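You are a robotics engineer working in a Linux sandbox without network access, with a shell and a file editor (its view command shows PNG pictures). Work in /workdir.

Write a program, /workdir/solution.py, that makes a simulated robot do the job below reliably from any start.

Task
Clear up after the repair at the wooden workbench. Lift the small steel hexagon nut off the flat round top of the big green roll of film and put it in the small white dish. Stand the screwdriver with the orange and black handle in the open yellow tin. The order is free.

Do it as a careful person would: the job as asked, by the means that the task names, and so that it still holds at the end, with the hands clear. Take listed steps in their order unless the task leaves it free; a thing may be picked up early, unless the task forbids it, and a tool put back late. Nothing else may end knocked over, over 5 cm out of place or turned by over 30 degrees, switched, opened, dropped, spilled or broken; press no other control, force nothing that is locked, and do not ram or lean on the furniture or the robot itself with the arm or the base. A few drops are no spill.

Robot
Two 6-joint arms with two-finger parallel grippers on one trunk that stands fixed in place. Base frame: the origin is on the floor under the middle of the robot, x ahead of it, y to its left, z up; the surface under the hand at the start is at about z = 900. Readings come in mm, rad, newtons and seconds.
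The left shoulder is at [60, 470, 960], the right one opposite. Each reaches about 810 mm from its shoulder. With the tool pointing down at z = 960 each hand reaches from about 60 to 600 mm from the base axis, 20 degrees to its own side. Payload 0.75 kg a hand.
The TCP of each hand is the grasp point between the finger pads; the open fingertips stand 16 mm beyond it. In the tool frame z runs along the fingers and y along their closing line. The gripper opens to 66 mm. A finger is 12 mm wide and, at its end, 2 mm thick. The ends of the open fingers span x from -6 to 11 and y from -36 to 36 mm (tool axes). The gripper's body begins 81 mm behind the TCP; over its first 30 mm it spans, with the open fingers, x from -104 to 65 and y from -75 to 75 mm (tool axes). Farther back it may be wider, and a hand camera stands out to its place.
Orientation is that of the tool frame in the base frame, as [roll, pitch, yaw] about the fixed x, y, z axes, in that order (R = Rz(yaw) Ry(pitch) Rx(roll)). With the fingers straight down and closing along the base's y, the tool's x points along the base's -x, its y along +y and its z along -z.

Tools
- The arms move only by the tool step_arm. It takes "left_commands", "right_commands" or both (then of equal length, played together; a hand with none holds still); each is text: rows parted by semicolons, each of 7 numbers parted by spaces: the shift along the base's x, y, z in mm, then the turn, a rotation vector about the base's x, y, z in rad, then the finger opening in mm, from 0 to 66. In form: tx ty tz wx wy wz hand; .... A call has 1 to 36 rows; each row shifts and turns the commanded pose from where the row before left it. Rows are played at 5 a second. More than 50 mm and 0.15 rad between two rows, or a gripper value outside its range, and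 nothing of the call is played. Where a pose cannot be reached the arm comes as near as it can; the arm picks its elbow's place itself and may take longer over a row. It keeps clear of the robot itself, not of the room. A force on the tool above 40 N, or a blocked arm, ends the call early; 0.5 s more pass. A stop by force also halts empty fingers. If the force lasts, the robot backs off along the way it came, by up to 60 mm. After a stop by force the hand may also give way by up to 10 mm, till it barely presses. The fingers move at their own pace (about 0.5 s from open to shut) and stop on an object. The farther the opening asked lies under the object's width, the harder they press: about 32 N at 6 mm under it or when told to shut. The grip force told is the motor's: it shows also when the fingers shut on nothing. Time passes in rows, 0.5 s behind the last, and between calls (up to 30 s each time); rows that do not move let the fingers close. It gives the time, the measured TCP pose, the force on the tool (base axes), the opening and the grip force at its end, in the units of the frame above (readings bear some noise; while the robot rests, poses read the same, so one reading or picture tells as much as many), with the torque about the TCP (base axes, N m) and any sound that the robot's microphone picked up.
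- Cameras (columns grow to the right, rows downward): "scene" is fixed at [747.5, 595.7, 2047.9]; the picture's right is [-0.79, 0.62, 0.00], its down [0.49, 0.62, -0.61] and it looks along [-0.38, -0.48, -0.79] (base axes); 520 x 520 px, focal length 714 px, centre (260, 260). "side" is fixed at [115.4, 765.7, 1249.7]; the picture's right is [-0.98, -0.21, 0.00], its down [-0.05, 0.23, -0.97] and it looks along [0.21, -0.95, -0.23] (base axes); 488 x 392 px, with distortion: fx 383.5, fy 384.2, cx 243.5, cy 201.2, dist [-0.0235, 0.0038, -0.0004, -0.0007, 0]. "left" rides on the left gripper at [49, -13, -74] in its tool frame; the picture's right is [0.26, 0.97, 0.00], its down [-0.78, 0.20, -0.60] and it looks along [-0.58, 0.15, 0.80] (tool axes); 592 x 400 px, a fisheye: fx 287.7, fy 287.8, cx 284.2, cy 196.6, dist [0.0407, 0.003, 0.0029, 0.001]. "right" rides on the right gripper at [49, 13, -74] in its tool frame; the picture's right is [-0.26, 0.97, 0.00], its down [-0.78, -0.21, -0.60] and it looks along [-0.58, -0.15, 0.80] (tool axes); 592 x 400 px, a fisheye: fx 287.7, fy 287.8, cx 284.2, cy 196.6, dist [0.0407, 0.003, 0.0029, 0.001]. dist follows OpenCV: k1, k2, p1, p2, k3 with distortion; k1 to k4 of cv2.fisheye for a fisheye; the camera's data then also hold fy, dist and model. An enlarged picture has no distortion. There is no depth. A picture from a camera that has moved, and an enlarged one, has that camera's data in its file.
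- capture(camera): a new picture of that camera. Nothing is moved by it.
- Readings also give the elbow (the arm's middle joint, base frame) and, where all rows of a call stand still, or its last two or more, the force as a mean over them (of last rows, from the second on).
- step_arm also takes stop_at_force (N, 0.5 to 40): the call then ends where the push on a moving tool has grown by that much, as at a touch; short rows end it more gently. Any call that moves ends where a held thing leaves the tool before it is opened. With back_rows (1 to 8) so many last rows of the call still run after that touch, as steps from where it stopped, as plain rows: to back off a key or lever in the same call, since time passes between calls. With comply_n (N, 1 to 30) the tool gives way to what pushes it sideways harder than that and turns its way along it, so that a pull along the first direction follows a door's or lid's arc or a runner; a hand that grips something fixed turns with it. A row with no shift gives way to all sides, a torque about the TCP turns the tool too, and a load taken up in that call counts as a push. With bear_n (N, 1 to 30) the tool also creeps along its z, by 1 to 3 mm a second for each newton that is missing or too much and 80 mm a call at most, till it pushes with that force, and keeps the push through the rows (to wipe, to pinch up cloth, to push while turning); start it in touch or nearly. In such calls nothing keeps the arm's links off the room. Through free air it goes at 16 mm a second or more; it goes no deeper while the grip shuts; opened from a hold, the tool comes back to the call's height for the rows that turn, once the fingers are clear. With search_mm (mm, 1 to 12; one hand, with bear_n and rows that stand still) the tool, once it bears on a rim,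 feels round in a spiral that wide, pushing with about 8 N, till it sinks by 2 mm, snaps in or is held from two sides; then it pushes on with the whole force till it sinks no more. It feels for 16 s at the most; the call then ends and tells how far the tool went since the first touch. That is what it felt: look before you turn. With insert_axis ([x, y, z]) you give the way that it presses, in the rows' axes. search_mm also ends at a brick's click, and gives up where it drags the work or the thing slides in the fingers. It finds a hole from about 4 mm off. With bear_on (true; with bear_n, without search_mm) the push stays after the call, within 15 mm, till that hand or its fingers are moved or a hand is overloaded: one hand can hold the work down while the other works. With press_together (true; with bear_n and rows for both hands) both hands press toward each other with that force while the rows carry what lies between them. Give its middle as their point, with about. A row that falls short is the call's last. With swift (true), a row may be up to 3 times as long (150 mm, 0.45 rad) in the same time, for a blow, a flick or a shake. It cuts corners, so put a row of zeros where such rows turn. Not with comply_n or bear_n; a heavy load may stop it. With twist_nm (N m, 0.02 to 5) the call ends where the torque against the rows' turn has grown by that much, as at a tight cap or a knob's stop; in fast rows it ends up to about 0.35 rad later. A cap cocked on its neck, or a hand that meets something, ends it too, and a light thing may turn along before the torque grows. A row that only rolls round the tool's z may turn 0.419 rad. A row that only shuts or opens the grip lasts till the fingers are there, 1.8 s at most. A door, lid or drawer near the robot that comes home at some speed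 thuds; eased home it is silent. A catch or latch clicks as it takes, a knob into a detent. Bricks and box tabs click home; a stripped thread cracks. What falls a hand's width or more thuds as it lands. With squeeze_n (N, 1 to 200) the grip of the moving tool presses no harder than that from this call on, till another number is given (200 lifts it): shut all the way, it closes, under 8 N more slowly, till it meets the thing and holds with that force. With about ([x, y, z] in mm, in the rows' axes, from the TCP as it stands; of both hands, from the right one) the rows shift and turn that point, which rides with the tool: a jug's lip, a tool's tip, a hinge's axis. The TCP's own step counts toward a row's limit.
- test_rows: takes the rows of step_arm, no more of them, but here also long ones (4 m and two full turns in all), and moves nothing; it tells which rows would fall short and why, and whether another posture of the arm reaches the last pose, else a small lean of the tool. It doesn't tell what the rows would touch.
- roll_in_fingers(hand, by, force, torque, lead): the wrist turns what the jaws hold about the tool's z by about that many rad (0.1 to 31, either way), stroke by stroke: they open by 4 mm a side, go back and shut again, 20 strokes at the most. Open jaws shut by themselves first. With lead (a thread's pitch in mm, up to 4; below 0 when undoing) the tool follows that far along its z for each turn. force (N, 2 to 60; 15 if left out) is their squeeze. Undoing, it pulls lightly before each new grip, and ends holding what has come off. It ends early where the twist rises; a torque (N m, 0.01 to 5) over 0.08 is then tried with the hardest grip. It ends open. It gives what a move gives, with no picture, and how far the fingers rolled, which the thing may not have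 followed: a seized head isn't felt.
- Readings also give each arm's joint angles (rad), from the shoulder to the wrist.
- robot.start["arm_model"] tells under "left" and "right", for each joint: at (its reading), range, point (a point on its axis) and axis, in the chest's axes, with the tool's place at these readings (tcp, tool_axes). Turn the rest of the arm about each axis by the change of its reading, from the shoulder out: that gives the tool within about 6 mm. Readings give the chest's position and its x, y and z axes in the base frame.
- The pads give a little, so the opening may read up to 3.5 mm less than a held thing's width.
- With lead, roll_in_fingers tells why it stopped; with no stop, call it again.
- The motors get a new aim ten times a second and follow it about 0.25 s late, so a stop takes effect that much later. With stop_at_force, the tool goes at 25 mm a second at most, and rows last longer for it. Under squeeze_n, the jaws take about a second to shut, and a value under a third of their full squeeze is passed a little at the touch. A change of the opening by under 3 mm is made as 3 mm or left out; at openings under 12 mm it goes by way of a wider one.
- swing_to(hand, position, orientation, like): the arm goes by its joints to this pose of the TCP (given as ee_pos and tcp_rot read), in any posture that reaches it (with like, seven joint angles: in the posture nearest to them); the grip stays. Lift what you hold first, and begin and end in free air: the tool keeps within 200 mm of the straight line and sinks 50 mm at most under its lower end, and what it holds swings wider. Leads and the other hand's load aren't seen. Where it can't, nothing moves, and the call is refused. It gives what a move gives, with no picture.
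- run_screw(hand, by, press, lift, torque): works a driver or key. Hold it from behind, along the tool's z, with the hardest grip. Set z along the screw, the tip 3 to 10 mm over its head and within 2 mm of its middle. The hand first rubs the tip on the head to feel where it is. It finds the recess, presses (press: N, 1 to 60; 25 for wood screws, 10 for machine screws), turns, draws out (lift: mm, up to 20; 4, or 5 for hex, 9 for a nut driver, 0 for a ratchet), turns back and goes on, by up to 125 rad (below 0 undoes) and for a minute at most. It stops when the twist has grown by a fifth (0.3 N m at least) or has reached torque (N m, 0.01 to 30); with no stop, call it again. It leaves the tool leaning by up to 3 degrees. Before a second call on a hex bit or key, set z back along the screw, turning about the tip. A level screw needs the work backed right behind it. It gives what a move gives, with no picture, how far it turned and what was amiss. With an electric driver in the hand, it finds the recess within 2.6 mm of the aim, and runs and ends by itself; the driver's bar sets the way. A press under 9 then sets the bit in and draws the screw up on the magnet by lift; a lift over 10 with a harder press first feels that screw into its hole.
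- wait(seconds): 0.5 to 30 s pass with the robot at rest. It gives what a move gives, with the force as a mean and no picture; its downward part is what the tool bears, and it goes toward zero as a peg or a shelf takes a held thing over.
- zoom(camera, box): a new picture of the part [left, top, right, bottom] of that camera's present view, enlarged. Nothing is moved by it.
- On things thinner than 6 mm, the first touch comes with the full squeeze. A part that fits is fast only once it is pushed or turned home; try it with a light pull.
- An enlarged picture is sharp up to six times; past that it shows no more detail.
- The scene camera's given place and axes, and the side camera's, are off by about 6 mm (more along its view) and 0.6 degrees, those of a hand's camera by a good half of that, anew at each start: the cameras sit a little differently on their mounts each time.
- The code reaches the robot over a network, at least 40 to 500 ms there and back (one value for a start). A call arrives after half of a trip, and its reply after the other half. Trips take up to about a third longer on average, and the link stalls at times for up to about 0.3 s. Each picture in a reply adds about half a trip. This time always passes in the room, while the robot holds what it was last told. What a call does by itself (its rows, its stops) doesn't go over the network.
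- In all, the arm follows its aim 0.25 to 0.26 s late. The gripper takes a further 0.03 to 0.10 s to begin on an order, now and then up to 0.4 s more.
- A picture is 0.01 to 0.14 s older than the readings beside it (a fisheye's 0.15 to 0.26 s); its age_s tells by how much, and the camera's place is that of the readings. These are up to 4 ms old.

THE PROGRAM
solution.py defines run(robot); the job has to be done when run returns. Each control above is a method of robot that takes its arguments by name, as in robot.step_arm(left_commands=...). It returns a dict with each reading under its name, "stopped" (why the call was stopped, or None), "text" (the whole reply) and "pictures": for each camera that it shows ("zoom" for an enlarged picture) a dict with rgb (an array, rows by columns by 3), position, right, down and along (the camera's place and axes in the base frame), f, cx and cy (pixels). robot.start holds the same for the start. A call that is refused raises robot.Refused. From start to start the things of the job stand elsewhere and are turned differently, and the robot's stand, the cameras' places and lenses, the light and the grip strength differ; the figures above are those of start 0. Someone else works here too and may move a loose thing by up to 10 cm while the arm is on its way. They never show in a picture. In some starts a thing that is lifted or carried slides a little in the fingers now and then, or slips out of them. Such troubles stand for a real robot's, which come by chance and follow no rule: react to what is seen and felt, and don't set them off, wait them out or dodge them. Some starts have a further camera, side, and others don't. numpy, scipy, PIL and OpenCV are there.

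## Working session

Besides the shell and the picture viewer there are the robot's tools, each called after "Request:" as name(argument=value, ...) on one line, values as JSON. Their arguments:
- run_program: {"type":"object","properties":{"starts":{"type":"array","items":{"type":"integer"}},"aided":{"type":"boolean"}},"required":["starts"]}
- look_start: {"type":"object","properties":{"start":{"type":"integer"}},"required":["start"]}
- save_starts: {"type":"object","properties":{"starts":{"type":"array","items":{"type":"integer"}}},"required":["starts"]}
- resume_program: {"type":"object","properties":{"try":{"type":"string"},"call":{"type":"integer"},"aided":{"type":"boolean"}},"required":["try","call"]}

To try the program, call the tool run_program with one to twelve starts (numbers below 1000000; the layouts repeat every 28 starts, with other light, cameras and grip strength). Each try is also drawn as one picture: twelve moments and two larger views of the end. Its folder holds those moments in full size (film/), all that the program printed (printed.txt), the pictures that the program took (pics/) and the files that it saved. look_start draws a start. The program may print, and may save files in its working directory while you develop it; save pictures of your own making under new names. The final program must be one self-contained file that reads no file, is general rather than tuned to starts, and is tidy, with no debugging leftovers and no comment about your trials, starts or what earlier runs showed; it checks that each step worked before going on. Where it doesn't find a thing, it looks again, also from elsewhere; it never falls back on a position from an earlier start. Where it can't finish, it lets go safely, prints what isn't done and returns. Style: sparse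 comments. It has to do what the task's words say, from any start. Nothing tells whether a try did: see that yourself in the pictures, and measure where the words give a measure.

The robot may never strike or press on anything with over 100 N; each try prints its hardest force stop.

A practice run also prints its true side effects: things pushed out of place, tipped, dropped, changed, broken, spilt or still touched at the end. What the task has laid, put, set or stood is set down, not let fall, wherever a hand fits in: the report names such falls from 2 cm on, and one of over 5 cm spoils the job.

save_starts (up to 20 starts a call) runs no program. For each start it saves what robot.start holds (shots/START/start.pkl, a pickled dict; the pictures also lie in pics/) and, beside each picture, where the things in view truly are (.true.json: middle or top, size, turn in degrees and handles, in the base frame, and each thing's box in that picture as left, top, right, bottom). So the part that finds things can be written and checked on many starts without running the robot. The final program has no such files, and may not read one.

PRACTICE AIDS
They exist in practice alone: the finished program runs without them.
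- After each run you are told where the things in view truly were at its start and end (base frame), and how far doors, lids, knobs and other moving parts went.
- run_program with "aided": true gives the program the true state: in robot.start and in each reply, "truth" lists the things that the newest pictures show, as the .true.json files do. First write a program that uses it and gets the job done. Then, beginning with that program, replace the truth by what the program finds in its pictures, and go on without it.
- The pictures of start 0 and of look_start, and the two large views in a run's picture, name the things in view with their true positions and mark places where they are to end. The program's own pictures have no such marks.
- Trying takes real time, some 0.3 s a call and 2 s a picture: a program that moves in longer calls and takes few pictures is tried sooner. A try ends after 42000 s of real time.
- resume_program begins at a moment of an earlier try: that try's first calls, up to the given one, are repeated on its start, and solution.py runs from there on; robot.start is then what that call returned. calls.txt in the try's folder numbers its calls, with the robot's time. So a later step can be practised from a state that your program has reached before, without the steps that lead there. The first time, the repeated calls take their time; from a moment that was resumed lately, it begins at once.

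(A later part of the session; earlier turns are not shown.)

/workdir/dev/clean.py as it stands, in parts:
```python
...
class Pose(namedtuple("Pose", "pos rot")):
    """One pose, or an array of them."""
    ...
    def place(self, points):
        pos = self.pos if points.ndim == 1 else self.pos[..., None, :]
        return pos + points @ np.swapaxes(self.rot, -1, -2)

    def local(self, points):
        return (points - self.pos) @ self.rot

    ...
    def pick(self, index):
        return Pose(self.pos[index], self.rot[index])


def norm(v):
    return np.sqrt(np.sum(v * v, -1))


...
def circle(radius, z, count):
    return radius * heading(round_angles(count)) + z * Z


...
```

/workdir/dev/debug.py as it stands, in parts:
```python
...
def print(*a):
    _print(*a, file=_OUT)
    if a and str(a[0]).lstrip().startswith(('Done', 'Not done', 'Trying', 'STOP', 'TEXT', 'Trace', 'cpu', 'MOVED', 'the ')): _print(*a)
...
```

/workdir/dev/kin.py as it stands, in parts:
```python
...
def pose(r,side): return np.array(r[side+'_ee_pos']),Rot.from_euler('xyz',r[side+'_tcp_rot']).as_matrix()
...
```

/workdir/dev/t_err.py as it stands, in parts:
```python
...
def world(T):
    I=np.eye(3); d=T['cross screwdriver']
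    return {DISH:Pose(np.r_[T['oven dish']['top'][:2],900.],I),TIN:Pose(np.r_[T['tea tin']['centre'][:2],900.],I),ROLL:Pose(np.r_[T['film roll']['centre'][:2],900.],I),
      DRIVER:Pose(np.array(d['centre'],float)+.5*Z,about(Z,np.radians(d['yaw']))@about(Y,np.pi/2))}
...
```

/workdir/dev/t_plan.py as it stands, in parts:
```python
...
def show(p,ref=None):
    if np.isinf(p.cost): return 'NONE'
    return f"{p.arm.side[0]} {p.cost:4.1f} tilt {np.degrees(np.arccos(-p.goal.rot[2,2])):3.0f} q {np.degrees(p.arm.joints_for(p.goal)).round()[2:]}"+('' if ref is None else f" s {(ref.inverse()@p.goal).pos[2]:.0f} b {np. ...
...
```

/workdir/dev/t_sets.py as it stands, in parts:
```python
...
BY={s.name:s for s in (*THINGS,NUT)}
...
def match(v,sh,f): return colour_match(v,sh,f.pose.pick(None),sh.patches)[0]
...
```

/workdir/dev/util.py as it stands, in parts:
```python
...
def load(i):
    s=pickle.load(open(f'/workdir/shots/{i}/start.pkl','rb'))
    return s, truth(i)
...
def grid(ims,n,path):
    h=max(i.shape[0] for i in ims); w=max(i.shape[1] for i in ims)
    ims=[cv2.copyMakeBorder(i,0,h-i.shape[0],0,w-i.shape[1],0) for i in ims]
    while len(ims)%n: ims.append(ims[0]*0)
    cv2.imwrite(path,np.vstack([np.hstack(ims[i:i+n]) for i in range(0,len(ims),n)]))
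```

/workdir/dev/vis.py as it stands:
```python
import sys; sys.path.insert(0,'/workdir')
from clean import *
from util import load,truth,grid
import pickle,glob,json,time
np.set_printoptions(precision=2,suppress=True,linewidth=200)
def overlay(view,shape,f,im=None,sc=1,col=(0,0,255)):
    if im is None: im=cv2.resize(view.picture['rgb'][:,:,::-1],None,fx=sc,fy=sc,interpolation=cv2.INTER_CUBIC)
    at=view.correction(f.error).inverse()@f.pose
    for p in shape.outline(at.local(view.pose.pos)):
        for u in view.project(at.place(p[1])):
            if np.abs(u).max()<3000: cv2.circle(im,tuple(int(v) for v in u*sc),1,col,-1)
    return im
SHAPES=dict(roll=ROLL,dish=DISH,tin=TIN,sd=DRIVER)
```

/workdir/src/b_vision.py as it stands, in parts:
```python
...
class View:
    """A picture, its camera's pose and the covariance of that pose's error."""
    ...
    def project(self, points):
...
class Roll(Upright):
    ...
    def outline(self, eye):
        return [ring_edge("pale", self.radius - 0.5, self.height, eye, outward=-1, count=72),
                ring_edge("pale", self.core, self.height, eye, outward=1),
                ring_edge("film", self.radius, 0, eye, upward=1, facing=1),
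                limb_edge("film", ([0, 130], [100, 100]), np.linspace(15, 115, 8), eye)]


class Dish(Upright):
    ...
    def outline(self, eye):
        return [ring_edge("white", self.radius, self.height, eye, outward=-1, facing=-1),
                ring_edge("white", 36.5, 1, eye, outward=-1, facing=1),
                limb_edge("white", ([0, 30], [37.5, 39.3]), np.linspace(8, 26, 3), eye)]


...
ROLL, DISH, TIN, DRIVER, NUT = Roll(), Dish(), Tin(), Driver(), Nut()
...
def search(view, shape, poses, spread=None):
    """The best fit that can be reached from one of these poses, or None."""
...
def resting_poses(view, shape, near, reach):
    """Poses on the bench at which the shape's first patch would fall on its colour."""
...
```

```bash
cd /workdir && cat src/e_bench.py src/f_job.py
```

```text
# ---------------------------------------------------------------- the bench

SPOTS = combinations([400, 600], [-280, -80, 120, 300], [BENCH])

Plan = namedtuple("Plan", "cost arm goal way")
NO_PLAN = Plan(np.inf, None, None, None)


def cheapest(plans):
    return min(plans, key=lambda plan: plan.cost, default=NO_PLAN)


def downward(azimuth, pitch):
    return about(Z, azimuth) @ about(Y, np.pi - pitch)


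class Bench(Map):
    """The moving and the looking that go by the map."""
    active = None

    def room(self, arm, q, opening):
        """The least share that any part of the arm has of the clearance that it should have."""
        points, radii, wanted = arm.parts(q, opening)
        return np.min((self.gap(points) - radii) / wanted, 1)

    def choose(self, arm, goals, ways, cost, opening, also=()):
        """The best of these goals, each to be come at from its way off."""
        stations = [arm.joints_for(goals.shifted(by)) for by in (0, ways / 4, ways, *also)]
        margins = np.min([np.minimum(q - LOWEST, HIGHEST - q) for q in stations], 0)
        torn = np.ptp(stations, axis=0).max(1) > 1.5
        cost = cost + np.sum(ramp(margins, 0.45, 0) ** 2 * [1, 1, 4, 2, 1.5, 2], 1) + 0.15 * norm(stations[2] - arm.joints)
        cost[(margins.min(1) < 0.05) | torn] = np.inf
        live = np.argsort(cost)[:400]
        live = live[np.isfinite(cost[live])]
        if not len(live):
            return NO_PLAN
        room = np.min([self.room(arm, q[live], opening) for q in stations], 0)
        cost = np.where(room < 0.4, np.inf, cost[live] + 5 * ramp(room, 1, 0))
        best = live[np.argmin(cost)]
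        return Plan(cost.min(), arm, goals.pick(best), ways[best])

    def swing(self, arm, q):
        """Goes to that posture by the joints, in as low an arc as clears everything."""
        if np.any(q < LOWEST) or np.any(q > HIGHEST):
            raise Trouble(f"the {arm.side} arm doesn't reach there")
        if not arm.in_step:
            arm.get_in_step()
        share = np.linspace(0, 1, 60)
        direct = arm.joints + np.outer(share, q - arm.joints)
        run = np.r_[0, np.cumsum(norm(np.diff(arm.pose_at(direct).pos, axis=0)))]
        best, most = None, -np.inf
        for arc in (0, 0.06, 0.12, 0.2, 0.3, 0.45, 0.6):
            path = direct - arc * np.outer(np.sin(np.pi * share) ** 0.6, np.eye(6)[1])
            points, radii, _ = arm.parts(path, max(arm.width, arm.opening))
            gap = np.min(self.gap(points) - radii, 1)
            if arm.load and arm.load.shape is DRIVER:
                axis = (arm.pose_at(path) @ arm.load.pose).place(np.linspace(-100 * Z, 100 * Z, 9))
                gap = np.minimum(gap, self.gap(axis).min(1) - 10)
            needed = np.minimum(40, np.minimum(gap[0] + 0.3 * run, gap[-1] + 0.3 * (run[-1] - run)) - 8)
            if np.min(gap - needed) > most:
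                best, most = path, np.min(gap - needed)
            if most >= 0:
                break
        if most < -20:
            raise Trouble(f"the {arm.side} arm has no free way")
        arm.follow(best, 22.0 if arm.load else 32.0)

    def withdraw(self, arm):
        if arm.refuge:
            refuge, arm.refuge = arm.refuge, None
            arm.move(refuge, pace=15.0)

    def park(self, arm):
        self.withdraw(arm)
        if norm(arm.joints - PARKED) > 0.15:
            self.swing(arm, PARKED)

    def travel(self, arm, goal):
        for other in self.arms:
            if other is not arm:
                self.park(other)
        self.withdraw(arm)
        self.active = arm
        self.swing(arm, arm.joints_for(goal))

    def overlook(self, spot, arms):
        azimuth, pitch, back = combinations(round_angles(24), np.radians(np.arange(-45, 50, 7.5)), [120, 170, 220]).T
        rot = downward(azimuth, pitch)
        goals = Pose(spot + 20 * rot[..., 0] - back[:, None] * rot[..., 2], rot)
        slant = 1 - unit((goals @ arms[0].mount).pos - spot)[:, 2]
        cost = np.where(goals.pos[:, 2] < BENCH + 185, np.inf, 6 * slant + np.abs(back - 170) / 100)
        return cheapest(self.choose(arm, goals, -10 * rot[..., 2], cost + 0.5 * (arm is not self.active), WIDE) for arm in arms)

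    def find(self, shape, shows=None, near=None):
        """Looks from above where the thing was last known, and from there on all over the bench."""
        arms = [arm for arm in self.arms if arm.load] or self.arms
        self.sight(self.scene, shape)
        near = self.top(shape) if shape in self.at else near
        spots = list(SPOTS) if near is None else [near, *sorted(SPOTS, key=lambda spot: norm(spot - near))]
        for _ in range(len(spots) + 2):
            spot = spots.pop(0) if spots else SPOTS[0]
            plan = self.overlook(spot, arms)
            if np.isinf(plan.cost):
                continue
            self.travel(plan.arm, plan.goal)
            if self.sight(plan.arm, shape) or shows and shows(plan.arm):
                if norm((self.top(shape) - spot)[:2]) < 110:
                    return
                spots.insert(0, self.top(shape))
        raise Trouble(f"the {shape.name} isn't to be seen")

    def top(self, shape):
        return self.at[shape].pos + shape.height * Z

    def track(self, arm, shape):
        before = self.at[shape]
        self.sight(self.scene)
        if not (self.sight(arm, shape) or shape is NUT and self.sight_nut(arm, self.at[NUT].pos, 15, None)):
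            raise Trouble(f"the {shape.name} isn't where it was")
        change = self.at[shape].minus(before)
        if norm(change[:3]) > 30 or norm(change[3:]) > 0.35:
            raise Trouble(f"the {shape.name} has been moved")

    def close_in(self, shape, plan, stages, within):
        """Comes to the plan's goal by stages, looking at the thing again before each."""
        arm, grip = plan.arm, self.at[shape].inverse() @ plan.goal
        self.travel(arm, plan.goal.shifted(plan.way))
        for stage in stages:
            self.track(arm, shape)
            goal = self.at[shape] @ grip
            if self.room(arm, arm.joints_for(goal.pick(None)), arm.width)[0] < 0.1:
                raise Trouble(f"there is no longer room at the {shape.name}")
            arm.refuge = goal.shifted(plan.way)
            if stage == 0 and norm(goal.pos - arm.tool.pos) < 1.5 * within:
                return
            arm.move(goal.shifted(stage * plan.way), within * (1 + 10 * stage))


# ---------------------------------------------------------------- the job

PAD = 3.4
TIPS = combinations([-1.4, 8.1], [0], [16])
LEAN = np.radians(20)


def lowered(rot, point, to, lowest, level):
    """Tool poses that bring point over to, with the lowest of the given points on that level."""
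    pos = to - rot @ point
    pos[:, 2] = level - np.min(rot[:, 2] @ lowest.T, 1)
    return Pose(pos, rot)


def driver_grips(places, pitches, flips):
    """Tool poses in the screwdriver's frame, and their costs."""
    place, pitch, roll, flip = combinations(places, np.radians(pitches), np.radians([-16, -8, 0, 8, 16]), flips).T
    rot = about(Z, roll) @ about(Y, np.pi / 2 - pitch) @ about(Z, flip)
    pos = np.outer(place, Z) - PAD * rot[..., 0] - (6 + 18 * np.abs(roll))[:, None] * rot[..., 2]
    return Pose(pos, rot), np.abs(place + 58) / 30 + 2 * (pitch - 0.15) ** 2 + 12 * roll ** 2


class Job(Bench):
    def holder(self):
        return next((arm for arm in self.arms if arm.load), None)

    def check_hold(self, arm):
        if arm.load and arm.width < min(0.6 * arm.load.width, arm.load.width - 2):
            shape, pose, _ = arm.load
            self.put(shape, shape.fallen(arm.tool @ pose))
            arm.load = None
            raise Trouble(f"the {shape.name} has slipped out")

    def take(self, shape, plan, opening, within, widths):
        arm = plan.arm
        self.withdraw(arm)
        arm.grip(opening)
        self.close_in(shape, plan, [0.3, 0, 0, 0], within)
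        arm.grip(0)
        if not widths[0] < arm.width < widths[1]:
            arm.grip(opening)
            raise Trouble(f"the fingers have missed the {shape.name}")
        arm.load = Load(shape, arm.tool.inverse() @ self.at.pop(shape), arm.width)
        self.withdraw(arm)
        self.check_hold(arm)
        return arm

    def release(self, arm, opening, standing=False):
        self.check_hold(arm)
        shape, pose, _ = arm.load
        if standing:
            self.placed[shape] = arm.tool @ pose
        elif shape is DRIVER:
            self.put(shape, shape.fallen(arm.tool @ pose))
        arm.load = None
        arm.grip(opening)
        self.withdraw(arm)

    def plan_nut_grasp(self, arm):
        nut = self.at[NUT]
        flat, skew, pitch = combinations(round_angles(6), [-0.2, 0, 0.2], np.radians(np.arange(-45, 46, 5))).T
        rot = nut.rot @ downward(flat + skew, pitch)
        goals = lowered(rot, np.array([PAD, 0, 13]), nut.pos, TIPS, nut.pos[2] + 1)
        cost = 8 * skew ** 2 + 3 * pitch ** 2 + 3 * (1 - unit((goals @ arm.mount).pos - nut.pos)[:, 2])
        return self.choose(arm, goals, -80 * rot[..., 2], cost + 3 * (arm is not self.active), 40)

    def plan_nut_down(self, arm, centre, offsets):
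        azimuth, pitch, k = combinations(round_angles(24), np.radians(np.arange(-40, 41, 8)), range(len(offsets))).T
        rot, offset, nut = downward(azimuth, pitch), offsets[k.astype(int)], arm.load.pose
        corners = nut.place(np.vstack([circle(NUT.radius, z, 6) for z in (0, NUT.height)]))
        goals = lowered(rot, corners.mean(0), centre + offset, np.vstack([TIPS, corners]), centre[2] + 2)
        cost = norm(offset) / 15 + pitch ** 2 + 8 * (1 - (rot @ nut.rot)[:, 2, 2])
        return self.choose(arm, goals, -90 * rot[..., 2], cost, 28)

    def nut_in_dish(self, arm):
        return self.sight_nut(arm, self.at[DISH].pos + DISH.floor * Z, 30, None)

    def nut_shows(self, arm):
        eye, ahead = arm.camera.pos, arm.camera.rot[:, 2]
        below = np.r_[(eye + ahead * (eye[2] - BENCH) / max(-ahead[2], 0.7))[:2], BENCH]
        return self.sight_nut(arm, self.top(ROLL), 96, "pale") or self.sight_nut(arm, below, 220, "wood")

    def clear_nut(self):
        arm = self.holder()
        if not arm:
            self.find(DISH)
            if self.nut_in_dish(self.active):
                return True
            if ROLL not in self.at:
                self.find(ROLL)
            self.find(NUT, self.nut_shows, self.top(ROLL) - 40 * X)
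            plan = cheapest(self.plan_nut_grasp(arm) for arm in self.arms)
            if np.isinf(plan.cost):
                raise Trouble("no hand gets at the nut")
            arm = self.take(NUT, plan, 40, 1.5, (6, 21))
        offsets = np.vstack([ORIGIN, circle(8, 0, 6), circle(15, 0, 8)])
        plan = self.plan_nut_down(arm, self.at[DISH].pos + DISH.floor * Z, offsets)
        if np.isinf(plan.cost):
            raise Trouble("the hand doesn't get into the dish")
        self.close_in(DISH, plan, [0.5, 0.1, 0], 1.5)
        self.release(arm, arm.width + 12)
        arm.grip(WIDE)
        return False

    def plan_standing(self, arm, held):
        side, spin = combinations(round_angles(12), round_angles(24)).T
        rot = about(Z, side) @ about(Y, LEAN) @ about(Z, spin) @ about(X, np.pi)
        tips = self.at[TIN].pos - 20 * heading(side) + (TIN.floor + 4) * Z
        goals = Pose(tips - DRIVER.half * rot[..., 2], rot) @ held.inverse()
        ways = 20 * heading(side) + (TIN.height + 25) * Z
        return self.choose(arm, goals, ways, 4 * goals.rot[:, 2, 1] ** 2, WIDE, [-90 * goals.rot[..., 2]])

    def plan_direct_grasp(self, arm, lying):
        plans = []
        for pitch in np.arange(-30, 41, 10):
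            grips, cost = driver_grips([-58, -45], [pitch], [0])
            goals = lying @ grips
            plan = self.choose(arm, goals, -100 * goals.rot[..., 2], cost, 58)
            if np.isfinite(plan.cost):
                plans.append(plan._replace(cost=plan.cost + self.plan_standing(arm, plan.goal.inverse() @ lying).cost))
        return cheapest(plans)

    def plan_any_grasp(self, arm):
        grips, cost = driver_grips([-80, -58, -38, -12, 15], np.arange(-50, 51, 5), [0, np.pi])
        goals = self.at[DRIVER] @ grips
        return self.choose(arm, goals, -100 * goals.rot[..., 2], cost, 58)

    def bare(self, points):
        return np.max([view.shows("wood", points) for view in self.views.values()], 0) > 0.5

    def lay_driver_down(self, arm):
        """Lays it on bare wood, if it can where it is easy to take for the tin."""
        x, y, yaw, roll = combinations(np.arange(340, 600, 35), np.arange(-260, 200, 35), round_angles(18), [-0.25, 0, 0.25]).T
        lying = Pose(np.stack([x, y, np.full_like(x, DRIVER.level + 2)], 1), about(Z, yaw) @ about(Y, np.pi / 2))
        patch = lying.place(combinations([DRIVER.level + 2 - BENCH], [-40, 0, 40], np.linspace(-130, 130, 9)))
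        free = self.bare(patch).all(1) & (self.gap(patch + 40 * Z).min(1) > 30)
        lying, roll = lying.pick(free), roll[free]
        goals = lying @ Pose(ORIGIN, about(Z, roll)) @ arm.load.pose.inverse()
        again = lying @ driver_grips([-58], [10], [0])[0].pick(2)
        taker = min(self.arms, key=lambda a: norm(a.shoulder - self.at[TIN].pos))
        q = taker.joints_for(again)
        cost = 12 * goals.rot[:, 2, 1] ** 2 + 8 * np.sum(ramp(np.minimum(q - LOWEST, HIGHEST - q), 0.6, 0) ** 2, 1) \
            + 4 * ramp(self.gap(again.place(BODY) - 40 * Z).min(1), 50, 0)
        plan = self.choose(arm, goals, np.tile(60 * Z, (len(cost), 1)), cost, 58, [-100 * goals.rot[..., 2]])
        if np.isinf(plan.cost):
            raise Trouble("there is no free place for the screwdriver")
        self.travel(arm, plan.goal.shifted(plan.way))
        arm.refuge = plan.goal.shifted(plan.way)
        arm.move(plan.goal.shifted(15 * Z), 4)
        arm.move(plan.goal, 2)
        arm.refuge = plan.goal.shifted(-100 * plan.goal.rot[:, 2])
        self.release(arm, 58)

    def face_tin(self, arm, hover):
        """Goes to a pose near hover from which the tin's rim shows past the fingers and the handle."""
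        offsets = combinations(np.arange(-120, 121, 30), np.arange(-120, 121, 30), [10, 50])
        goals = Pose(hover.pos + offsets, np.tile(hover.rot, (len(offsets), 1, 1)))
        rim = (arm.tool @ goals.inverse() @ self.at[TIN]).place(circle(TIN.radius, TIN.height, 24))
        shown = self.views[arm].shows(None, rim).mean(1)
        plan = self.choose(arm, goals, 0 * offsets, norm(offsets) / 60 + 8 * ramp(shown, 0.6, 0), arm.width)
        self.travel(arm, plan.goal if np.isfinite(plan.cost) else hover)

    def standing(self, arm):
        """Whether the hand's last view shows the screwdriver upright with its tip in the tin."""
        side, lean, off = combinations(round_angles(36), np.radians(np.arange(12, 38, 4)), [0, 12, 24, 35]).T
        rot = about(Z, side) @ about(Y, lean) @ about(X, np.pi)
        tips = self.at[TIN].pos - off[:, None] * heading(side) + TIN.floor * Z
        found = search(self.views[arm], DRIVER, Pose(tips - DRIVER.half * rot[..., 2], rot), [8, 8, 3, 0.1, 0.1, 0.1])
        if not found or found.support < 0.45:
            return False
        tip = found.pose.place(DRIVER.half * Z) - self.at[TIN].pos
        if found.pose.rot[2, 2] > -0.7 or norm(tip[:2]) > TIN.radius + 20 or tip[2] > 30:
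            return False
        self.at.pop(DRIVER, None)
        self.placed[DRIVER] = found.pose
        return True

    def stand_driver(self):
        arm = self.holder()
        if not arm:
            self.find(TIN)
            if self.standing(self.active):
                return True
            self.find(DRIVER)
            plan = cheapest(self.plan_direct_grasp(arm, self.at[DRIVER]) for arm in self.arms)
            if plan.cost > 8:
                plan = cheapest([plan._replace(cost=plan.cost - 5), *(self.plan_any_grasp(arm) for arm in self.arms)])
            if np.isinf(plan.cost):
                raise Trouble("no hand gets at the screwdriver")
            arm = self.take(DRIVER, plan, 58, 2.5, (2, 40))
        self.sight(arm)
        plan = self.plan_standing(arm, arm.load.pose)
        if np.isinf(plan.cost) or arm.load.pose.rot[0, 2] > -0.6 or arm.load.pose.inverse().pos[2] > -25:
            self.lay_driver_down(arm)
            return False
        self.face_tin(arm, plan.goal.shifted(plan.way))
        self.track(arm, TIN)
        plan = self.plan_standing(arm, arm.load.pose)
        if np.isinf(plan.cost):
            raise Trouble("the hand doesn't get over the tin")
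        standing = self.at[TIN].inverse() @ plan.goal @ arm.load.pose
        self.travel(arm, plan.goal.shifted(plan.way))
        for stage in (0.55, 0.12, 0):
            self.sight(arm, TIN)
            goal = self.at[TIN] @ standing @ arm.load.pose.inverse()
            arm.refuge = goal.shifted(plan.way)
            arm.move(goal.shifted(stage * plan.way), 3.5 + 20 * stage)
        arm.refuge = goal.shifted(-90 * goal.rot[:, 2])
        self.release(arm, WIDE, standing=True)
        self.sight(arm, TIN)
        return self.standing(arm)

    def recover(self):
        for arm in self.arms:
            try:
                self.check_hold(arm)
            except Trouble as why:
                print(why)
            self.withdraw(arm)
            if not arm.load and arm.opening < WIDE:
                arm.grip(WIDE)

    def attempt(self, step):
        for _ in range(8):
            try:
                self.recover()
                if step():
                    return True
            except (Trouble, self.robot.Refused) as why:
                print(f"Trying again: {why}")
        return False


def run(robot):
    job = Job(robot)
    for arm in job.arms:
        job.park(arm)
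    job.sight(job.scene)
    for step, what in ((job.clear_nut, "the nut is in the dish"), (job.stand_driver, "the screwdriver stands in the tin")):
        print("Done:" if job.attempt(step) else "Not done:", what)
    for arm in job.arms:
        job.park(arm)
```

```bash
cd /workdir && cat dev/debug.py; cat dev/lg.sh dev/show.py; cat dev/t_sets.py; ls dev runs
```

```text
# ==== debugging hooks (development builds only)
import pickle, time, traceback
np.set_printoptions(precision=1, suppress=True, linewidth=220)
_OUT = open('log.txt', 'w', buffering=1); _print = print
def print(*a):
    _print(*a, file=_OUT)
    if a and str(a[0]).lstrip().startswith(('Done', 'Not done', 'Trying', 'STOP', 'TEXT', 'Trace', 'cpu', 'MOVED', 'the ')): _print(*a)
_LOG = []; _S = {'truth': {}, 'ims': [], 'fits': [], 'clock': 0}
class _Robot:
    def __init__(s, r): s.r = r; s.start = r.start; s.Refused = r.Refused; s.note(r.start)
    def note(s, r):
        _S['clock'] = r.get('clock', _S['clock'])
        t = r.get('truth')
        if t:
            for x in t: _S['truth'][x['name']] = x
        for l in r['text'].split('\n'):
            if any(k in l.lower() for k in ('sound', 'heard', 'thud', 'short')): print('   TEXT', l[:300])
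        if r.get('stopped'): print('   STOP', r['stopped'], '|', [l for l in r['text'].split('\n') if 'force' in l][:6])
        return r
    def __getattr__(s, n): return lambda **k: s.note(getattr(s.r, n)(**k))
def _true(shape):
    T = _S['truth']
    try:
        if shape is NUT: return np.array(T['nut']['centre']) - 4 * Z
        if shape is DISH: return np.r_[T['oven dish']['top'][:2], 900]
        if shape is TIN: return np.r_[T['tea tin']['centre'][:2], 900]
        if shape is DRIVER: return np.array(T['cross screwdriver']['centre'])
    except KeyError: pass
_fit = fit
def fit(view, shape, pose, *a, **k):
    f = _fit(view, shape, pose, *a, **k)
    at = f.pose
    px = view.project(at.place(np.vstack([p[1] for p in shape.outline(at.local(view.pose.pos))])))
    _S['fits'].append((getattr(shape, 'name', 'fingers'), f, px)); return f
_match = match_nut
def match_nut(view, near, reach, allowed):
    p, m = _match(view, near, reach, allowed); print(f'     match_nut reach {reach}: {m:.2f}', p and p.pos); return p, m
def _picture(view, tag):
    im = np.ascontiguousarray(view.picture['rgb'][:, :, ::-1]); best = {}
    for n, f, px in _S['fits']:
        if n not in best or f.support > best[n][0].support: best[n] = f, px
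    c, _ = cv2.findContours((view.free < .5).astype(np.uint8), cv2.RETR_LIST, cv2.CHAIN_APPROX_SIMPLE); cv2.drawContours(im, c, -1, (120, 60, 60), 1)
    for n, (f, px) in best.items():
        for u in px:
            if 0 <= u[0] < im.shape[1] and 0 <= u[1] < im.shape[0]: im[max(int(u[1]) - 1, 0):int(u[1]) + 1, max(int(u[0]) - 1, 0):int(u[0]) + 1] = (255, 0, 255) if f.support > .6 else (255, 255, 0)
    cv2.putText(im, f"{len(_S['ims'])} {tag}", (4, 16), 0, .55, (0, 0, 255), 2)
    _S['ims'].append(cv2.resize(im, (592, 400)) if im.shape[:2] != (400, 592) else im); _S['fits'] = []
    return ' '.join(f'{n[:4]} {f.support:.2f}/{f.seen:.2f}' for n, (f, _) in best.items() if f.support > 0)
_sight = Map.sight
def sight(self, eye, target=None):
    _S['fits'] = []; r = None; side = getattr(eye, 'side', 'scene'); load = eye.load and (eye.load.shape.name, tuple(eye.load.pose))
    before = {k.name: tuple(v) for k, v in self.at.items()}
    try: r = _sight(self, eye, target); return r
    finally:
        n = target.name if target else '-'; view = self.views[eye]
        e = dict(picture=view.picture, side=side, target=n, truth=dict(_S['truth']), before=before, at={k.name: tuple(v) for k, v in self.at.items()}, camera=tuple(eye.camera), load=load, doubt=view.doubt, free=view.free > .5)
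        if side != 'scene': e.update(reading=tuple(eye.chain(eye.joints)[2]), mount=tuple(eye.mount), width=eye.width, offsets=eye.offsets)
        _LOG.append(e)
        errs = ' '.join(f'{k.name[:3]}{(self.at[k].pos - _true(k))[:2]}' for k in self.at if _true(k) is not None) if _S['truth'] else ' '.join(f'{k.name[:3]}{v.pos[:2].round()}' for k, v in self.at.items())
        print(f"[{_S['clock']}] #{len(_S['ims'])} {side} {n} {r} |", _picture(view, n), '|', errs, *(('| dq', np.degrees(eye.offsets), 'tcp', eye.tool.pos) if side != 'scene' else ()))
        if eye.load and eye.load.shape is DRIVER:
            p = eye.load.pose; t = _true(DRIVER); print('     load s', p.inverse().pos, 'axis', (p.rot[:, 2] * 100).round(), 'err', '' if t is None else (eye.tool @ p).pos - t)
Map.sight = sight
_sn = Map.sight_nut
def sight_nut(self, arm, *a):
    _S['fits'] = []; r = _sn(self, arm, *a)
    for n, f, px in _S['fits']:
        t = _true(NUT); print(f'     nut fit {f.support:.2f}/{f.seen:.2f} at', self.at[NUT].pos if r else None, 'err', self.at[NUT].pos - t if r and t is not None else '', 'tcp', arm.tool.pos)
        im = _S['ims'][-1]
        for u in px.astype(int):
            if 0 <= u[0] < 592 and 0 <= u[1] < 400: im[u[1], u[0]] = (0, 0, 255)
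    return r
Map.sight_nut = sight_nut
_put = Map.put
def put(self, shape, pose):
    if shape in self.at: print('     MOVED', shape.name, self.at[shape].pos, '->', pose.pos)
    _put(self, shape, pose)
Map.put = put
_standing = Job.standing
def standing(self, arm):
    _S['fits'] = []; r = _standing(self, arm); print('     standing', r, [f'{f.support:.2f}/{f.seen:.2f}' for _, f, _ in _S['fits']], self.placed[DRIVER].rot[:, 2] * 100 if r else ''); return r
Job.standing = standing
_steer = Arm.steer
def steer(self, aims, pace):
    _steer(self, aims, pace); _S.setdefault('lags', []).append(((self.joints - self.aim) * 1000).round())
Arm.steer = steer
_move = Arm.move
def move(self, goal, *a, **k):
    _S['lags'] = []; d = goal.pos - self.tool.pos; _move(self, goal, *a, **k)
    print(f"[{_S['clock']}]   move by {d} x{len(_S['lags'])} left {self.tool.pos - goal.pos} lag {_S['lags'][0]} {_S['lags'][-1]} w {self.width}")
Arm.move = move
_swing = Bench.swing
def swing(self, arm, q):
    _swing(self, arm, q); print(f"[{_S['clock']}]   swing {arm.side} to {np.degrees(q).round()} left {arm.tool.pos - arm.pose_at(q).pos} lag {_S['lags'][-1]} w {arm.width}")
Bench.swing = swing
_grip = Arm.grip
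def grip(self, o): _grip(self, o); print(f"[{_S['clock']}]   grip {o:.0f} -> {self.width}")
Arm.grip = grip
_take = Job.take
def take(self, shape, plan, *a):
    print(f"take {shape.name} {plan.arm.side} cost {plan.cost:.1f} z {(plan.goal.rot[:, 2] * 100).round()} x {(plan.goal.rot[:, 0] * 100).round()} rel {(self.at[shape].inverse() @ plan.goal).pos}"); return _take(self, shape, plan, *a)
Job.take = take
_run = run
def run(robot):
    t0 = time.process_time()
    try: _run(_Robot(robot))
    except Exception: print(traceback.format_exc())
    print('cpu', round(time.process_time() - t0), 'clock', _S['clock'])
    pickle.dump(_LOG, open('log.pkl', 'wb'))
    ims = _S['ims']
    for k in range(0, len(ims), 12):
        part = ims[k:k + 12]; part += [part[0] * 0] * (-len(part) % 3)
        cv2.imwrite(f'sheet{k // 12}.jpg', np.vstack([np.hstack(part[i:i + 3]) for i in range(0, len(part), 3)]), [cv2.IMWRITE_JPEG_QUALITY, 88])
# usage: lg.sh run from_pattern nlines
grep -v "scene - False" /workdir/runs/$1/log.txt | sed -n "/$2/,\$p" | head -${3:-40} | sed -E 's/ lag \[[^]]*\]( \[[^]]*\])?//; s/\| (tin|dis|scr|nut)\[.*\| dq/| dq/; s/  +/ /g' | cut -c1-200
# show.py run:index ...  -> /tmp/show.jpg (cells of the sheets)
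import sys, cv2, numpy as np
from util import grid
ims=[]
for a in sys.argv[1:]:
    run,ks=a.split(':')
    for k in map(int,ks.split(',')):
        s=cv2.imread(f'/workdir/runs/{run}/sheet{k//12}.jpg'); r,c=divmod(k%12,3)
        ims.append(s[r*400:r*400+400,c*592:c*592+592])
grid(ims,3 if len(ims)!=4 else 2,'/tmp/show.jpg')
# true vs false fits on logged pictures
from vis import *
from t_err import world
BY={s.name:s for s in (*THINGS,NUT)}
def views(runs,step=1):
    for run in runs:
        L=pickle.load(open(f'{run}/log.pkl','rb'))
        for k,e in list(enumerate(L))[::step]:
            v=View(e['picture'],Pose(*e['camera'])); v.free=e['free'].astype(np.float32); v.doubt=e['doubt']
            yield run.split('/')[-1],k,e,v
def match(v,sh,f): return colour_match(v,sh,f.pose.pick(None),sh.patches)[0]
if __name__=='__main__':
    rows=[]
    for run,k,e,v in views(sorted(sum([glob.glob('../runs/'+a) for a in sys.argv[1:]],[]))):
        if e['side']=='scene' and k%5: continue
        T=e['truth']
        try: W=world(T)
        except KeyError: continue
        for sh in THINGS:
            t=W[sh]; lying=sh is not DRIVER or abs(t.pos[2]-915)<4 and not e['load']
            if lying and sh.name in e['at'] and norm(e['at'][sh.name][0]-t.pos)<20:
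                f=fit(v,sh,Pose(*e['at'][sh.name]))
                if f.seen>.15: rows.append((run,k,e['side'],sh.name,True,f.support,f.seen,match(v,sh,f),e['target']==sh.name))
            P=resting_poses(v,sh,(500,0),480); keep=(norm((P.pos-t.pos)[:,:2])>(40 if sh is not ROLL else 60))|(not lying)
            f=search(v,sh,P.pick(keep)) if keep.any() else None
            if f and (norm((f.pose.pos-t.pos)[:2])>25 or not lying) and f.seen>.15: rows.append((run,k,e['side'],sh.name,False,f.support,f.seen,match(v,sh,f),False))
    pickle.dump(rows,open('/tmp/sets.pkl','wb'))
    for sh in THINGS:
        for side in('scene','hand'):
            rr=[r for r in rows if r[3]==sh.name and (r[2]=='scene')==(side=='scene')]
            t=np.array([r[5:8] for r in rr if r[4] and (r[8] or side=='scene')] or [[9,9,9]]); f=sorted([r for r in rr if not r[4]],key=lambda r:-r[5]*r[7])
            print(sh.name,side,len(t),'true support',np.percentile(t[:,0],[0,5,50]),'match',np.percentile(t[:,2],[0,5,20,50]))
            print('     false',len(f),'; '.join(f'{r[0][-3:]}#{r[1]} {r[5]:.2f}/{r[6]:.2f} m{r[7]:.2f}' for r in f[:5]),'| max support',max([r[5] for r in f]+[0]).__round__(2))
dev:
clean.py
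debug.py
kin.py
lg.sh
m1.png
m2.png
m3.png
m4.png
mont.py
show.py
stats.py
summ.py
t_8.py
t_crop.py
t_ekf.py
t_err.py
t_err2.py
t_fing.py
t_fing2.py
t_fixed.py
t_plan.py
t_sets.py
util.py
vis.py

runs:
003_start0
004_start0
005_start0
006_start16
007_start16
008_start16
009_start15
010_start15
011_start1
012_start1
013_start8
014_start1
015_start1
015_start3
016_start1
016_start3
017_start0
017_start1
017_start2
017_start4
017_start5
017_start6
017_start7
017_start9
```

View /workdir/start0/pics/000_scene.png

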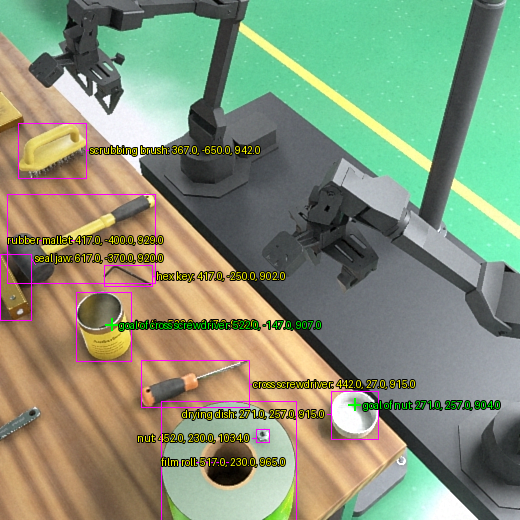

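```bash
cd /workdir/dev && cat vis.py util.py t_err.py | head -150; cat t_plan.py; cat t_8.py
```

```text
import sys; sys.path.insert(0,'/workdir')
from clean import *
from util import load,truth,grid
import pickle,glob,json,time
np.set_printoptions(precision=2,suppress=True,linewidth=200)
def overlay(view,shape,f,im=None,sc=1,col=(0,0,255)):
    if im is None: im=cv2.resize(view.picture['rgb'][:,:,::-1],None,fx=sc,fy=sc,interpolation=cv2.INTER_CUBIC)
    at=view.correction(f.error).inverse()@f.pose
    for p in shape.outline(at.local(view.pose.pos)):
        for u in view.project(at.place(p[1])):
            if np.abs(u).max()<3000: cv2.circle(im,tuple(int(v) for v in u*sc),1,col,-1)
    return im
SHAPES=dict(roll=ROLL,dish=DISH,tin=TIN,sd=DRIVER)
import pickle, json, glob, numpy as np, cv2
def load(i):
    s=pickle.load(open(f'/workdir/shots/{i}/start.pkl','rb'))
    return s, truth(i)
def truth(i):
    th={}
    for j in (i%28, i%28+28, i%28+56, i):
        for f in glob.glob(f'/workdir/shots/{j}/pics/*.true.json'):
            for t in json.load(open(f))['things']: th[t['name']]=t
    n=np.array(th['nut']['centre'][:2])
    out=dict(nut=n, roll=n+[65,0], dish=np.array(th['oven dish']['top'][:2]), tin=np.array(th['tea tin']['centre'][:2]), sd=np.array(th['cross screwdriver']['centre'][:2]), yaw=np.radians(th['cross screwdriver']['yaw']), handle=np.array(th['cross screwdriver']['handles'][0][:2]), all=th)
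    return out
def proj(p,P):
    R=np.array([p['right'],p['down'],p['along']],float)
    c=(np.asarray(P,float)-p['position'])@R.T
    if p.get('model')=='fisheye':
        r=np.hypot(c[...,0],c[...,1])+1e-9; t=np.arctan2(r,c[...,2]); k=p['dist']
        td=t*(1+k[0]*t**2+k[1]*t**4+k[2]*t**6+k[3]*t**8)
        x,y=c[...,0]/r*td,c[...,1]/r*td
    else:
        x,y=c[...,0]/c[...,2],c[...,1]/c[...,2]
        if p.get('model')=='radial':
            k=p['dist']; r2=x*x+y*y; g=1+k[0]*r2+k[1]*r2*r2+k[4]*r2**3
            x,y=x*g+2*k[2]*x*y+k[3]*(r2+2*x*x), y*g+k[2]*(r2+2*y*y)+2*k[3]*x*y
    return np.stack([p['cx']+p['f']*x,p['cy']+p.get('fy',p['f'])*y],-1)
def circ(c,r,z,n=60):
    a=np.linspace(0,2*np.pi,n,endpoint=False)
    return np.stack([c[0]+r*np.cos(a),c[1]+r*np.sin(a),np.full(n,z)],1)
def draw(p,t,sc=1):
    im=cv2.resize(p['rgb'][:,:,::-1],None,fx=sc,fy=sc,interpolation=cv2.INTER_CUBIC)
    a=np.array([np.cos(t['yaw']),np.sin(t['yaw'])])
    for P in [circ(t['roll'],100,1030),circ(t['roll'],100,900),circ(t['nut'],9,1038,6),circ(t['dish'],40,930),circ(t['tin'],41,1005),circ(t['tin'],41,900),np.array([[*(t['sd']+k*a),915] for k in np.linspace(-102,102,9)])]:
        for u in proj(p,P):
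            if np.abs(u).max()<5000: cv2.circle(im,tuple(int(v) for v in (u+.5)*sc),1,(0,0,255),-1)
    return im
def grid(ims,n,path):
    h=max(i.shape[0] for i in ims); w=max(i.shape[1] for i in ims)
    ims=[cv2.copyMakeBorder(i,0,h-i.shape[0],0,w-i.shape[1],0) for i in ims]
    while len(ims)%n: ims.append(ims[0]*0)
    cv2.imwrite(path,np.vstack([np.hstack(ims[i:i+n]) for i in range(0,len(ims),n)]))
from vis import *
import pickle, sys
np.set_printoptions(precision=1, suppress=True, linewidth=220)
def world(T):
    I=np.eye(3); d=T['cross screwdriver']
    return {DISH:Pose(np.r_[T['oven dish']['top'][:2],900.],I),TIN:Pose(np.r_[T['tea tin']['centre'][:2],900.],I),ROLL:Pose(np.r_[T['film roll']['centre'][:2],900.],I),
      DRIVER:Pose(np.array(d['centre'],float)+.5*Z,about(Z,np.radians(d['yaw']))@about(Y,np.pi/2))}
class Group:
    spread=[12,12,12,.08,.08,.08]
    def __init__(s,things,origin): s.things=things; s.o=origin
    def outline(s,eye):
        out=[]
        for sh,p in s.things.items():
            p=p.shifted(-s.o)
            for c,a,b,d in sh.outline(p.local(eye)): out.append((c,p.place(a),b@p.rot.T,d@p.rot.T))
        return out
def true_tool(e,things):
    mount=Pose(*e['mount']); rd=Pose(*e['reading'])
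    v=View(e['picture'],rd@mount)
    for finger in Fingers(e['width']).sections():
        for k in range(len(finger)-1): v.hide(rd.place(finger[k:k+2].reshape(-1,3)))
    if e['load'] and e['load'][0]=='screwdriver':
        lp=rd@Pose(*e['load'][1]); things={k:p for k,p in things.items() if k is not DRIVER}
        for a,b,r in ((-104,2,19),(0,102,4)): v.hide(lp.place(np.vstack([circle(r,z,12) for z in (a,b)])))
    g=Group(things,rd.pos); best=None
    for reach in (8,16):
        f=fit(v,g,Pose(rd.pos,np.eye(3)),reach=reach); f=fit(v,g,f.pose,reach=4)
        if best is None or f.support>best.support: best=f
    f=best
    # world appears moved by f.pose about rd.pos -> the tool is moved by the inverse
    W=Pose(f.pose.pos-f.pose.rot@rd.pos,f.pose.rot).inverse()
    return W@rd,f
if __name__=='__main__':
  for run in sys.argv[1:]:
    L=pickle.load(open(f'../runs/{run}/log.pkl','rb')); rows=[]
    class R: start=load(1)[0]
    arms={s:Arm(R,s) for s in('left','right')}
    for k,e in enumerate(L):
        tool,f=true_tool(e,world(e['truth'])); rd=Pose(*e['reading']); q=arms[e['side']].solve(rd)
        E=np.degrees(turn_vector(tool.rot@rd.rot.T)); dp=tool.pos-rd.pos
        print(k,e['side'][0],np.degrees(q).round(),f'{f.support:.2f} {f.seen:.2f} E',E,'dp',dp,'| est',np.degrees(turn_vector(e['error_after'][1]))[:2],round(e['error_after'][0][2],1))
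        rows.append((e['side'],q,E,dp,f.support))
    pickle.dump(rows,open(f'/tmp/err_{run}.pkl','wb'))
from vis import *
class R: pass
def setup(i):
    s,t=load(i); r=R(); r.start=s; j=Job(r)
    for a in j.arms: a.joints=PARKED
    I=np.eye(3)
    j.at={ROLL:Pose(np.r_[t['roll'],900.],I),TIN:Pose(np.r_[t['tin'],900.],I),DISH:Pose(np.r_[t['dish'],900.],I),DRIVER:Pose(np.r_[t['sd'],915.5],about(Z,t['yaw'])@about(Y,np.pi/2)),NUT:Pose(np.r_[t['nut'],1030.],about(Z,np.pi/2))}
    j.active=j.arms[0]
    return j,t
def show(p,ref=None):
    if np.isinf(p.cost): return 'NONE'
    return f"{p.arm.side[0]} {p.cost:4.1f} tilt {np.degrees(np.arccos(-p.goal.rot[2,2])):3.0f} q {np.degrees(p.arm.joints_for(p.goal)).round()[2:]}"+('' if ref is None else f" s {(ref.inverse()@p.goal).pos[2]:.0f} b {np.degrees(np.arcsin((ref.inverse()@p.goal).rot[2,2])):.0f}")
if __name__=='__main__':
  for i in range(28):
    j,t=setup(i); t0=time.time()
    p=cheapest(j.plan_nut_grasp(a) for a in j.arms); a=p.arm
    a.load=Load(NUT,p.goal.inverse()@j.at[NUT],16)
    d=j.plan_nut_down(a,j.at[DISH].pos+4*Z,np.vstack([ORIGIN, circle(8, 0, 6), circle(15, 0, 8)])); a.load=None
    g=cheapest(j.plan_direct_grasp(a,j.at[DRIVER]) for a in j.arms)
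    out=f'{i:2d} nut {show(p)} | dish {show(d)} | sd {show(g,j.at[DRIVER])}'
    if np.isfinite(g.cost): out+=' | tin '+show(j.plan_standing(g.arm,g.goal.inverse()@j.at[DRIVER]))
    if g.cost>6: out+='\n        any '+' / '.join(show(j.plan_any_grasp(a),j.at[DRIVER]) for a in j.arms)
    print(out,round(time.time()-t0,1))
from t_plan import *
j,t=setup(int(sys.argv[1]))
for arm in j.arms:
  for s in (-85,-58,-35,-12,12,30,50,70,90):
    w=20 if s>0 else 48
    pitch,roll,flip,depth=combinations(np.radians(np.arange(-70,71,5)),np.radians(np.arange(-60,61,5)),[0,np.pi],[6,9,12]).T
    rot=about(Z, roll) @ about(Y, np.pi / 2 - pitch) @ about(Z, flip)
    pos=s*Z-PAD*rot[...,0]-depth[:,None]*rot[...,2]
    G=j.at[DRIVER]@Pose(pos,rot); q=arm.joints_for(G); m=np.minimum(q-LOWEST,HIGHEST-q).min(1); ok=np.flatnonzero(m>0.02)
    if not len(ok): continue
    P,rad,want=arm.parts(q[ok],w); g=j.gap(P)-rad; room=(g/want).min(1)
    for k in np.argsort(-room)[:2]:
        i=ok[k]; print(arm.side,'s',s,'n',len(ok),'room %.2f'%room[k],'pitch/roll/flip',np.degrees([pitch[i],roll[i],flip[i]]).round(),depth[i],'q',np.degrees(q[i]).round(),'worst',G.pick(i).local(P[k,np.argmin(g[k]/want)]).round(),P[k,np.argmin(g[k]/want)].round())
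```

```bash
cd /workdir/dev && python3 - <<'E'
import pickle,numpy as np
rows=pickle.load(open('/tmp/sets.pkl','rb'))
for name in ('film roll','tin','dish','screwdriver'):
    for side in ('scene','hand'):
        rr=[r for r in rows if r[3]==name and (r[2]=='scene')==(side=='scene')]
        f=sorted([r for r in rr if not r[4] and r[5]>.55],key=lambda r:-r[5])
        print(name,side,len(f),'; '.join(f'{r[0][-3:]}#{r[1]} {r[5]:.2f}/{r[6]:.2f} m{r[7]:.2f}' for r in f[:14]))
        t=sorted([r for r in rr if r[4] and r[6]>.4],key=lambda r:r[7])
        print('   true low match',len(t),'; '.join(f'{r[0][-3:]}#{r[1]} {r[5]:.2f}/{r[6]:.2f} m{r[7]:.2f}{"T" if r[8] else ""}' for r in t[:14]))
E
```

```text
film roll scene 0 
   true low match 57 rt4#15 0.90/0.58 m0.26; rt4#35 0.85/1.00 m0.38; rt4#40 0.86/1.00 m0.38; rt5#25 0.83/0.92 m0.40; rt5#0 0.84/0.92 m0.41; rt5#105 0.86/0.91 m0.43; rt5#30 0.84/0.92 m0.43; rt5#5 0.84/0.85 m0.44; rt4#5 0.91/0.80 m0.45; rt5#65 0.86/0.92 m0.46; rt7#35 0.93/0.76 m0.47; rt7#25 0.93/0.76 m0.47; rt7#0 0.94/0.75 m0.48; rt4#25 0.87/1.00 m0.48
film roll hand 0 
   true low match 80 rt5#59 0.94/0.42 m0.00; rt5#74 0.95/0.42 m0.00; rt5#88 0.95/0.41 m0.00; rt5#101 0.97/0.42 m0.00; rt5#115 0.95/0.42 m0.00; rt5#129 0.95/0.42 m0.00; rt7#24 0.88/0.47 m0.00; rt7#26 0.54/0.44 m0.00; rt7#36 0.70/0.43 m0.00; rt7#46 0.72/0.47 m0.00; rt7#56 0.75/0.47 m0.00; rt7#64 0.74/0.47 m0.00; rt7#72 0.58/0.47 m0.00; rt7#80 0.59/0.48 m0.00
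tin scene 1 rt4#15 0.85/0.37 m0.10
   true low match 52 rt7#65 0.93/0.75 m0.46; rt1#35 0.86/1.00 m0.47; rt5#25 0.76/1.00 m0.50; rt1#0 0.87/1.00 m0.51; rt1#5 0.85/1.00 m0.51; rt1#15 0.87/1.00 m0.52; rt1#25 0.85/1.00 m0.52; rt7#85 0.85/0.43 m0.55T; rt5#105 0.88/1.00 m0.58T; rt5#65 0.88/1.00 m0.58; rt5#30 0.93/1.00 m0.60; rt5#15 0.92/1.00 m0.61; rt5#0 0.92/1.00 m0.62; rt5#5 0.93/1.00 m0.62
tin hand 5 rt3#35 0.94/0.34 m0.40; rt1#43 0.70/0.22 m0.33; rt3#34 0.69/0.55 m0.34; rt9#45 0.59/0.24 m0.36; rt4#42 0.56/0.55 m0.41
   true low match 126 rt0#35 0.89/1.00 m0.00T; rt1#42 0.90/0.42 m0.00T; rt4#42 0.86/0.44 m0.00T; rt5#26 0.62/0.42 m0.00; rt5#43 0.73/1.00 m0.00; rt5#52 0.77/0.67 m0.00; rt5#53 0.74/1.00 m0.00; rt5#55 0.86/0.92 m0.00; rt5#66 0.79/0.69 m0.00; rt5#67 0.74/1.00 m0.00; rt5#69 0.86/0.88 m0.00; rt5#84 0.85/1.00 m0.00; rt5#94 0.74/0.69 m0.00; rt5#95 0.74/1.00 m0.00
dish scene 0 
   true low match 50 rt2#35 1.00/0.59 m0.00; rt9#25 0.93/0.56 m0.00; rt2#45 1.00/0.61 m0.46; rt9#40 0.95/0.74 m0.51; rt2#25 1.00/1.00 m0.62T; rt2#55 0.96/0.87 m0.63; rt2#85 0.98/0.81 m0.63; rt2#75 0.96/0.85 m0.63; rt2#65 1.00/0.81 m0.63; rt9#35 0.96/1.00 m0.65; rt9#15 0.96/1.00 m0.65; rt2#15 0.93/1.00 m0.66; rt2#5 1.00/1.00 m0.66; rt2#0 1.00/1.00 m0.67
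dish hand 13 rt9#14 0.73/0.56 m0.57; rt3#26 0.69/0.59 m0.57; rt5#72 0.62/0.59 m0.55; rt5#58 0.62/0.72 m0.52; rt5#73 0.62/0.72 m0.51; rt5#99 0.61/0.57 m0.56; rt5#114 0.60/0.74 m0.49; rt6#24 0.60/0.46 m0.59; rt5#100 0.60/0.76 m0.52; rt5#128 0.60/0.76 m0.51; rt6#10 0.58/0.48 m0.55; rt2#46 0.57/0.39 m0.59; rt5#80 0.56/0.45 m0.52
   true low match 160 rt2#14 0.90/0.57 m0.00; rt4#26 0.96/0.54 m0.00T; rt5#34 0.72/0.67 m0.00; rt5#52 0.84/0.46 m0.00; rt5#66 0.84/0.46 m0.00; rt5#94 0.84/0.46 m0.00; rt5#108 0.80/0.45 m0.00; rt5#122 0.84/0.46 m0.00; rt7#10 0.45/0.54 m0.48; rt7#12 0.50/0.48 m0.48; rt5#44 0.80/1.00 m0.53; rt0#24 0.78/0.50 m0.53; rt5#55 0.89/1.00 m0.53; rt5#69 0.87/1.00 m0.53
screwdriver scene 18 rt5#30 0.88/0.37 m0.34; rt2#35 0.87/0.36 m0.20; rt7#65 0.86/0.54 m0.23; rt7#85 0.84/0.78 m0.33; rt2#65 0.80/0.37 m0.15; rt2#85 0.80/0.37 m0.16; rt2#55 0.79/0.36 m0.18; rt4#25 0.71/0.86 m0.18; rt1#0 0.66/1.00 m0.22; rt1#15 0.66/1.00 m0.22; rt5#65 0.65/0.74 m0.32; rt1#25 0.65/1.00 m0.23; rt2#75 0.65/0.37 m0.21; rt1#5 0.64/1.00 m0.23
   true low match 45 rt5#25 1.00/0.47 m0.34; rt2#55 0.82/0.53 m0.40; rt2#75 0.82/0.52 m0.41; rt2#65 0.86/0.52 m0.41; rt2#85 0.88/0.53 m0.42; rt7#65 0.95/0.74 m0.44; rt6#15 0.93/1.00 m0.46; rt6#5 0.94/1.00 m0.46; rt2#45 0.88/0.52 m0.47; rt2#35 0.93/0.53 m0.48; rt4#5 0.76/1.00 m0.52; rt3#0 0.81/1.00 m0.53; rt4#15 0.79/1.00 m0.53; rt3#5 0.83/1.00 m0.54
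screwdriver hand 43 rt4#22 0.85/1.00 m0.35; rt4#24 0.81/0.86 m0.29; rt1#30 0.75/0.73 m0.46; rt1#12 0.75/0.79 m0.54; rt6#2 0.74/0.26 m0.32; rt0#20 0.71/0.78 m0.55; rt5#2 0.71/0.78 m0.38; rt4#30 0.68/0.75 m0.43; rt7#70 0.68/0.81 m0.32; rt1#4 0.67/0.82 m0.26; rt7#54 0.67/0.81 m0.31; rt9#22 0.67/0.17 m0.21; rt7#24 0.66/0.83 m0.27; rt7#78 0.64/0.81 m0.32
   true low match 131 rt2#36 0.69/0.98 m0.00T; rt2#46 0.69/0.96 m0.00T; rt2#54 0.64/1.00 m0.00T; rt2#56 0.61/0.95 m0.00T; rt2#64 0.64/1.00 m0.00T; rt2#66 0.63/0.96 m0.00T; rt2#74 0.64/1.00 m0.00T; rt2#76 0.64/0.96 m0.00T; rt2#84 0.67/1.00 m0.00T; rt2#86 0.65/0.96 m0.00T; rt5#26 0.73/1.00 m0.00T; rt5#28 0.68/0.99 m0.00T; rt6#34 0.75/1.00 m0.00T; rt6#36 0.68/1.00 m0.00T
```

```bash
cd /workdir/dev && cat > t_false.py <<'E'
from t_sets import *
import sys
cases=[a.split(':') for a in sys.argv[1:]]
ims=[]
for run,k,name in cases:
    L=pickle.load(open(f'../runs/{run}/log.pkl','rb')); e=L[int(k)]; sh=BY[name]
    v=View(e['picture'],Pose(*e['camera'])); v.free=e['free'].astype(np.float32); v.doubt=e['doubt']
    t=world(e['truth'])[sh]; lying=sh is not DRIVER or abs(t.pos[2]-915)<4 and not e['load']
    P=resting_poses(v,sh,(500,0),480); keep=(norm((P.pos-t.pos)[:,:2])>40)|(not lying)
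    f=search(v,sh,P.pick(keep)); im=np.ascontiguousarray(v.picture['rgb'][:,:,::-1])
    c,_=cv2.findContours((v.free<.5).astype(np.uint8),cv2.RETR_LIST,cv2.CHAIN_APPROX_SIMPLE); cv2.drawContours(im,c,-1,(120,60,60),1)
    if f:
        at=f.pose; px=v.project(at.place(np.vstack([p[1] for p in sh.outline(at.local(v.pose.pos))])))
        for u in px: cv2.circle(im,tuple(int(x) for x in np.clip(u,-99,999)),1,(255,0,255),-1)
        cv2.putText(im,f'{run}#{k} {f.support:.2f}/{f.seen:.2f} m{match(v,sh,f):.2f} d{norm(at.pos-v.pose.pos):.0f}',(4,16),0,.5,(0,0,255),2)
    ims.append(cv2.resize(im,(592,400)))
grid(ims,3,'/tmp/show.jpg')
E
python3 t_false.py 017_start1:12:screwdriver 017_start0:20:screwdriver 017_start4:22:screwdriver 017_start5:30:screwdriver 017_start7:85:screwdriver 016_start3:35:tin 017_start9:14:dish 016_start3:26:dish 017_start1:30:screwdriver
```

```text
(no output)
```

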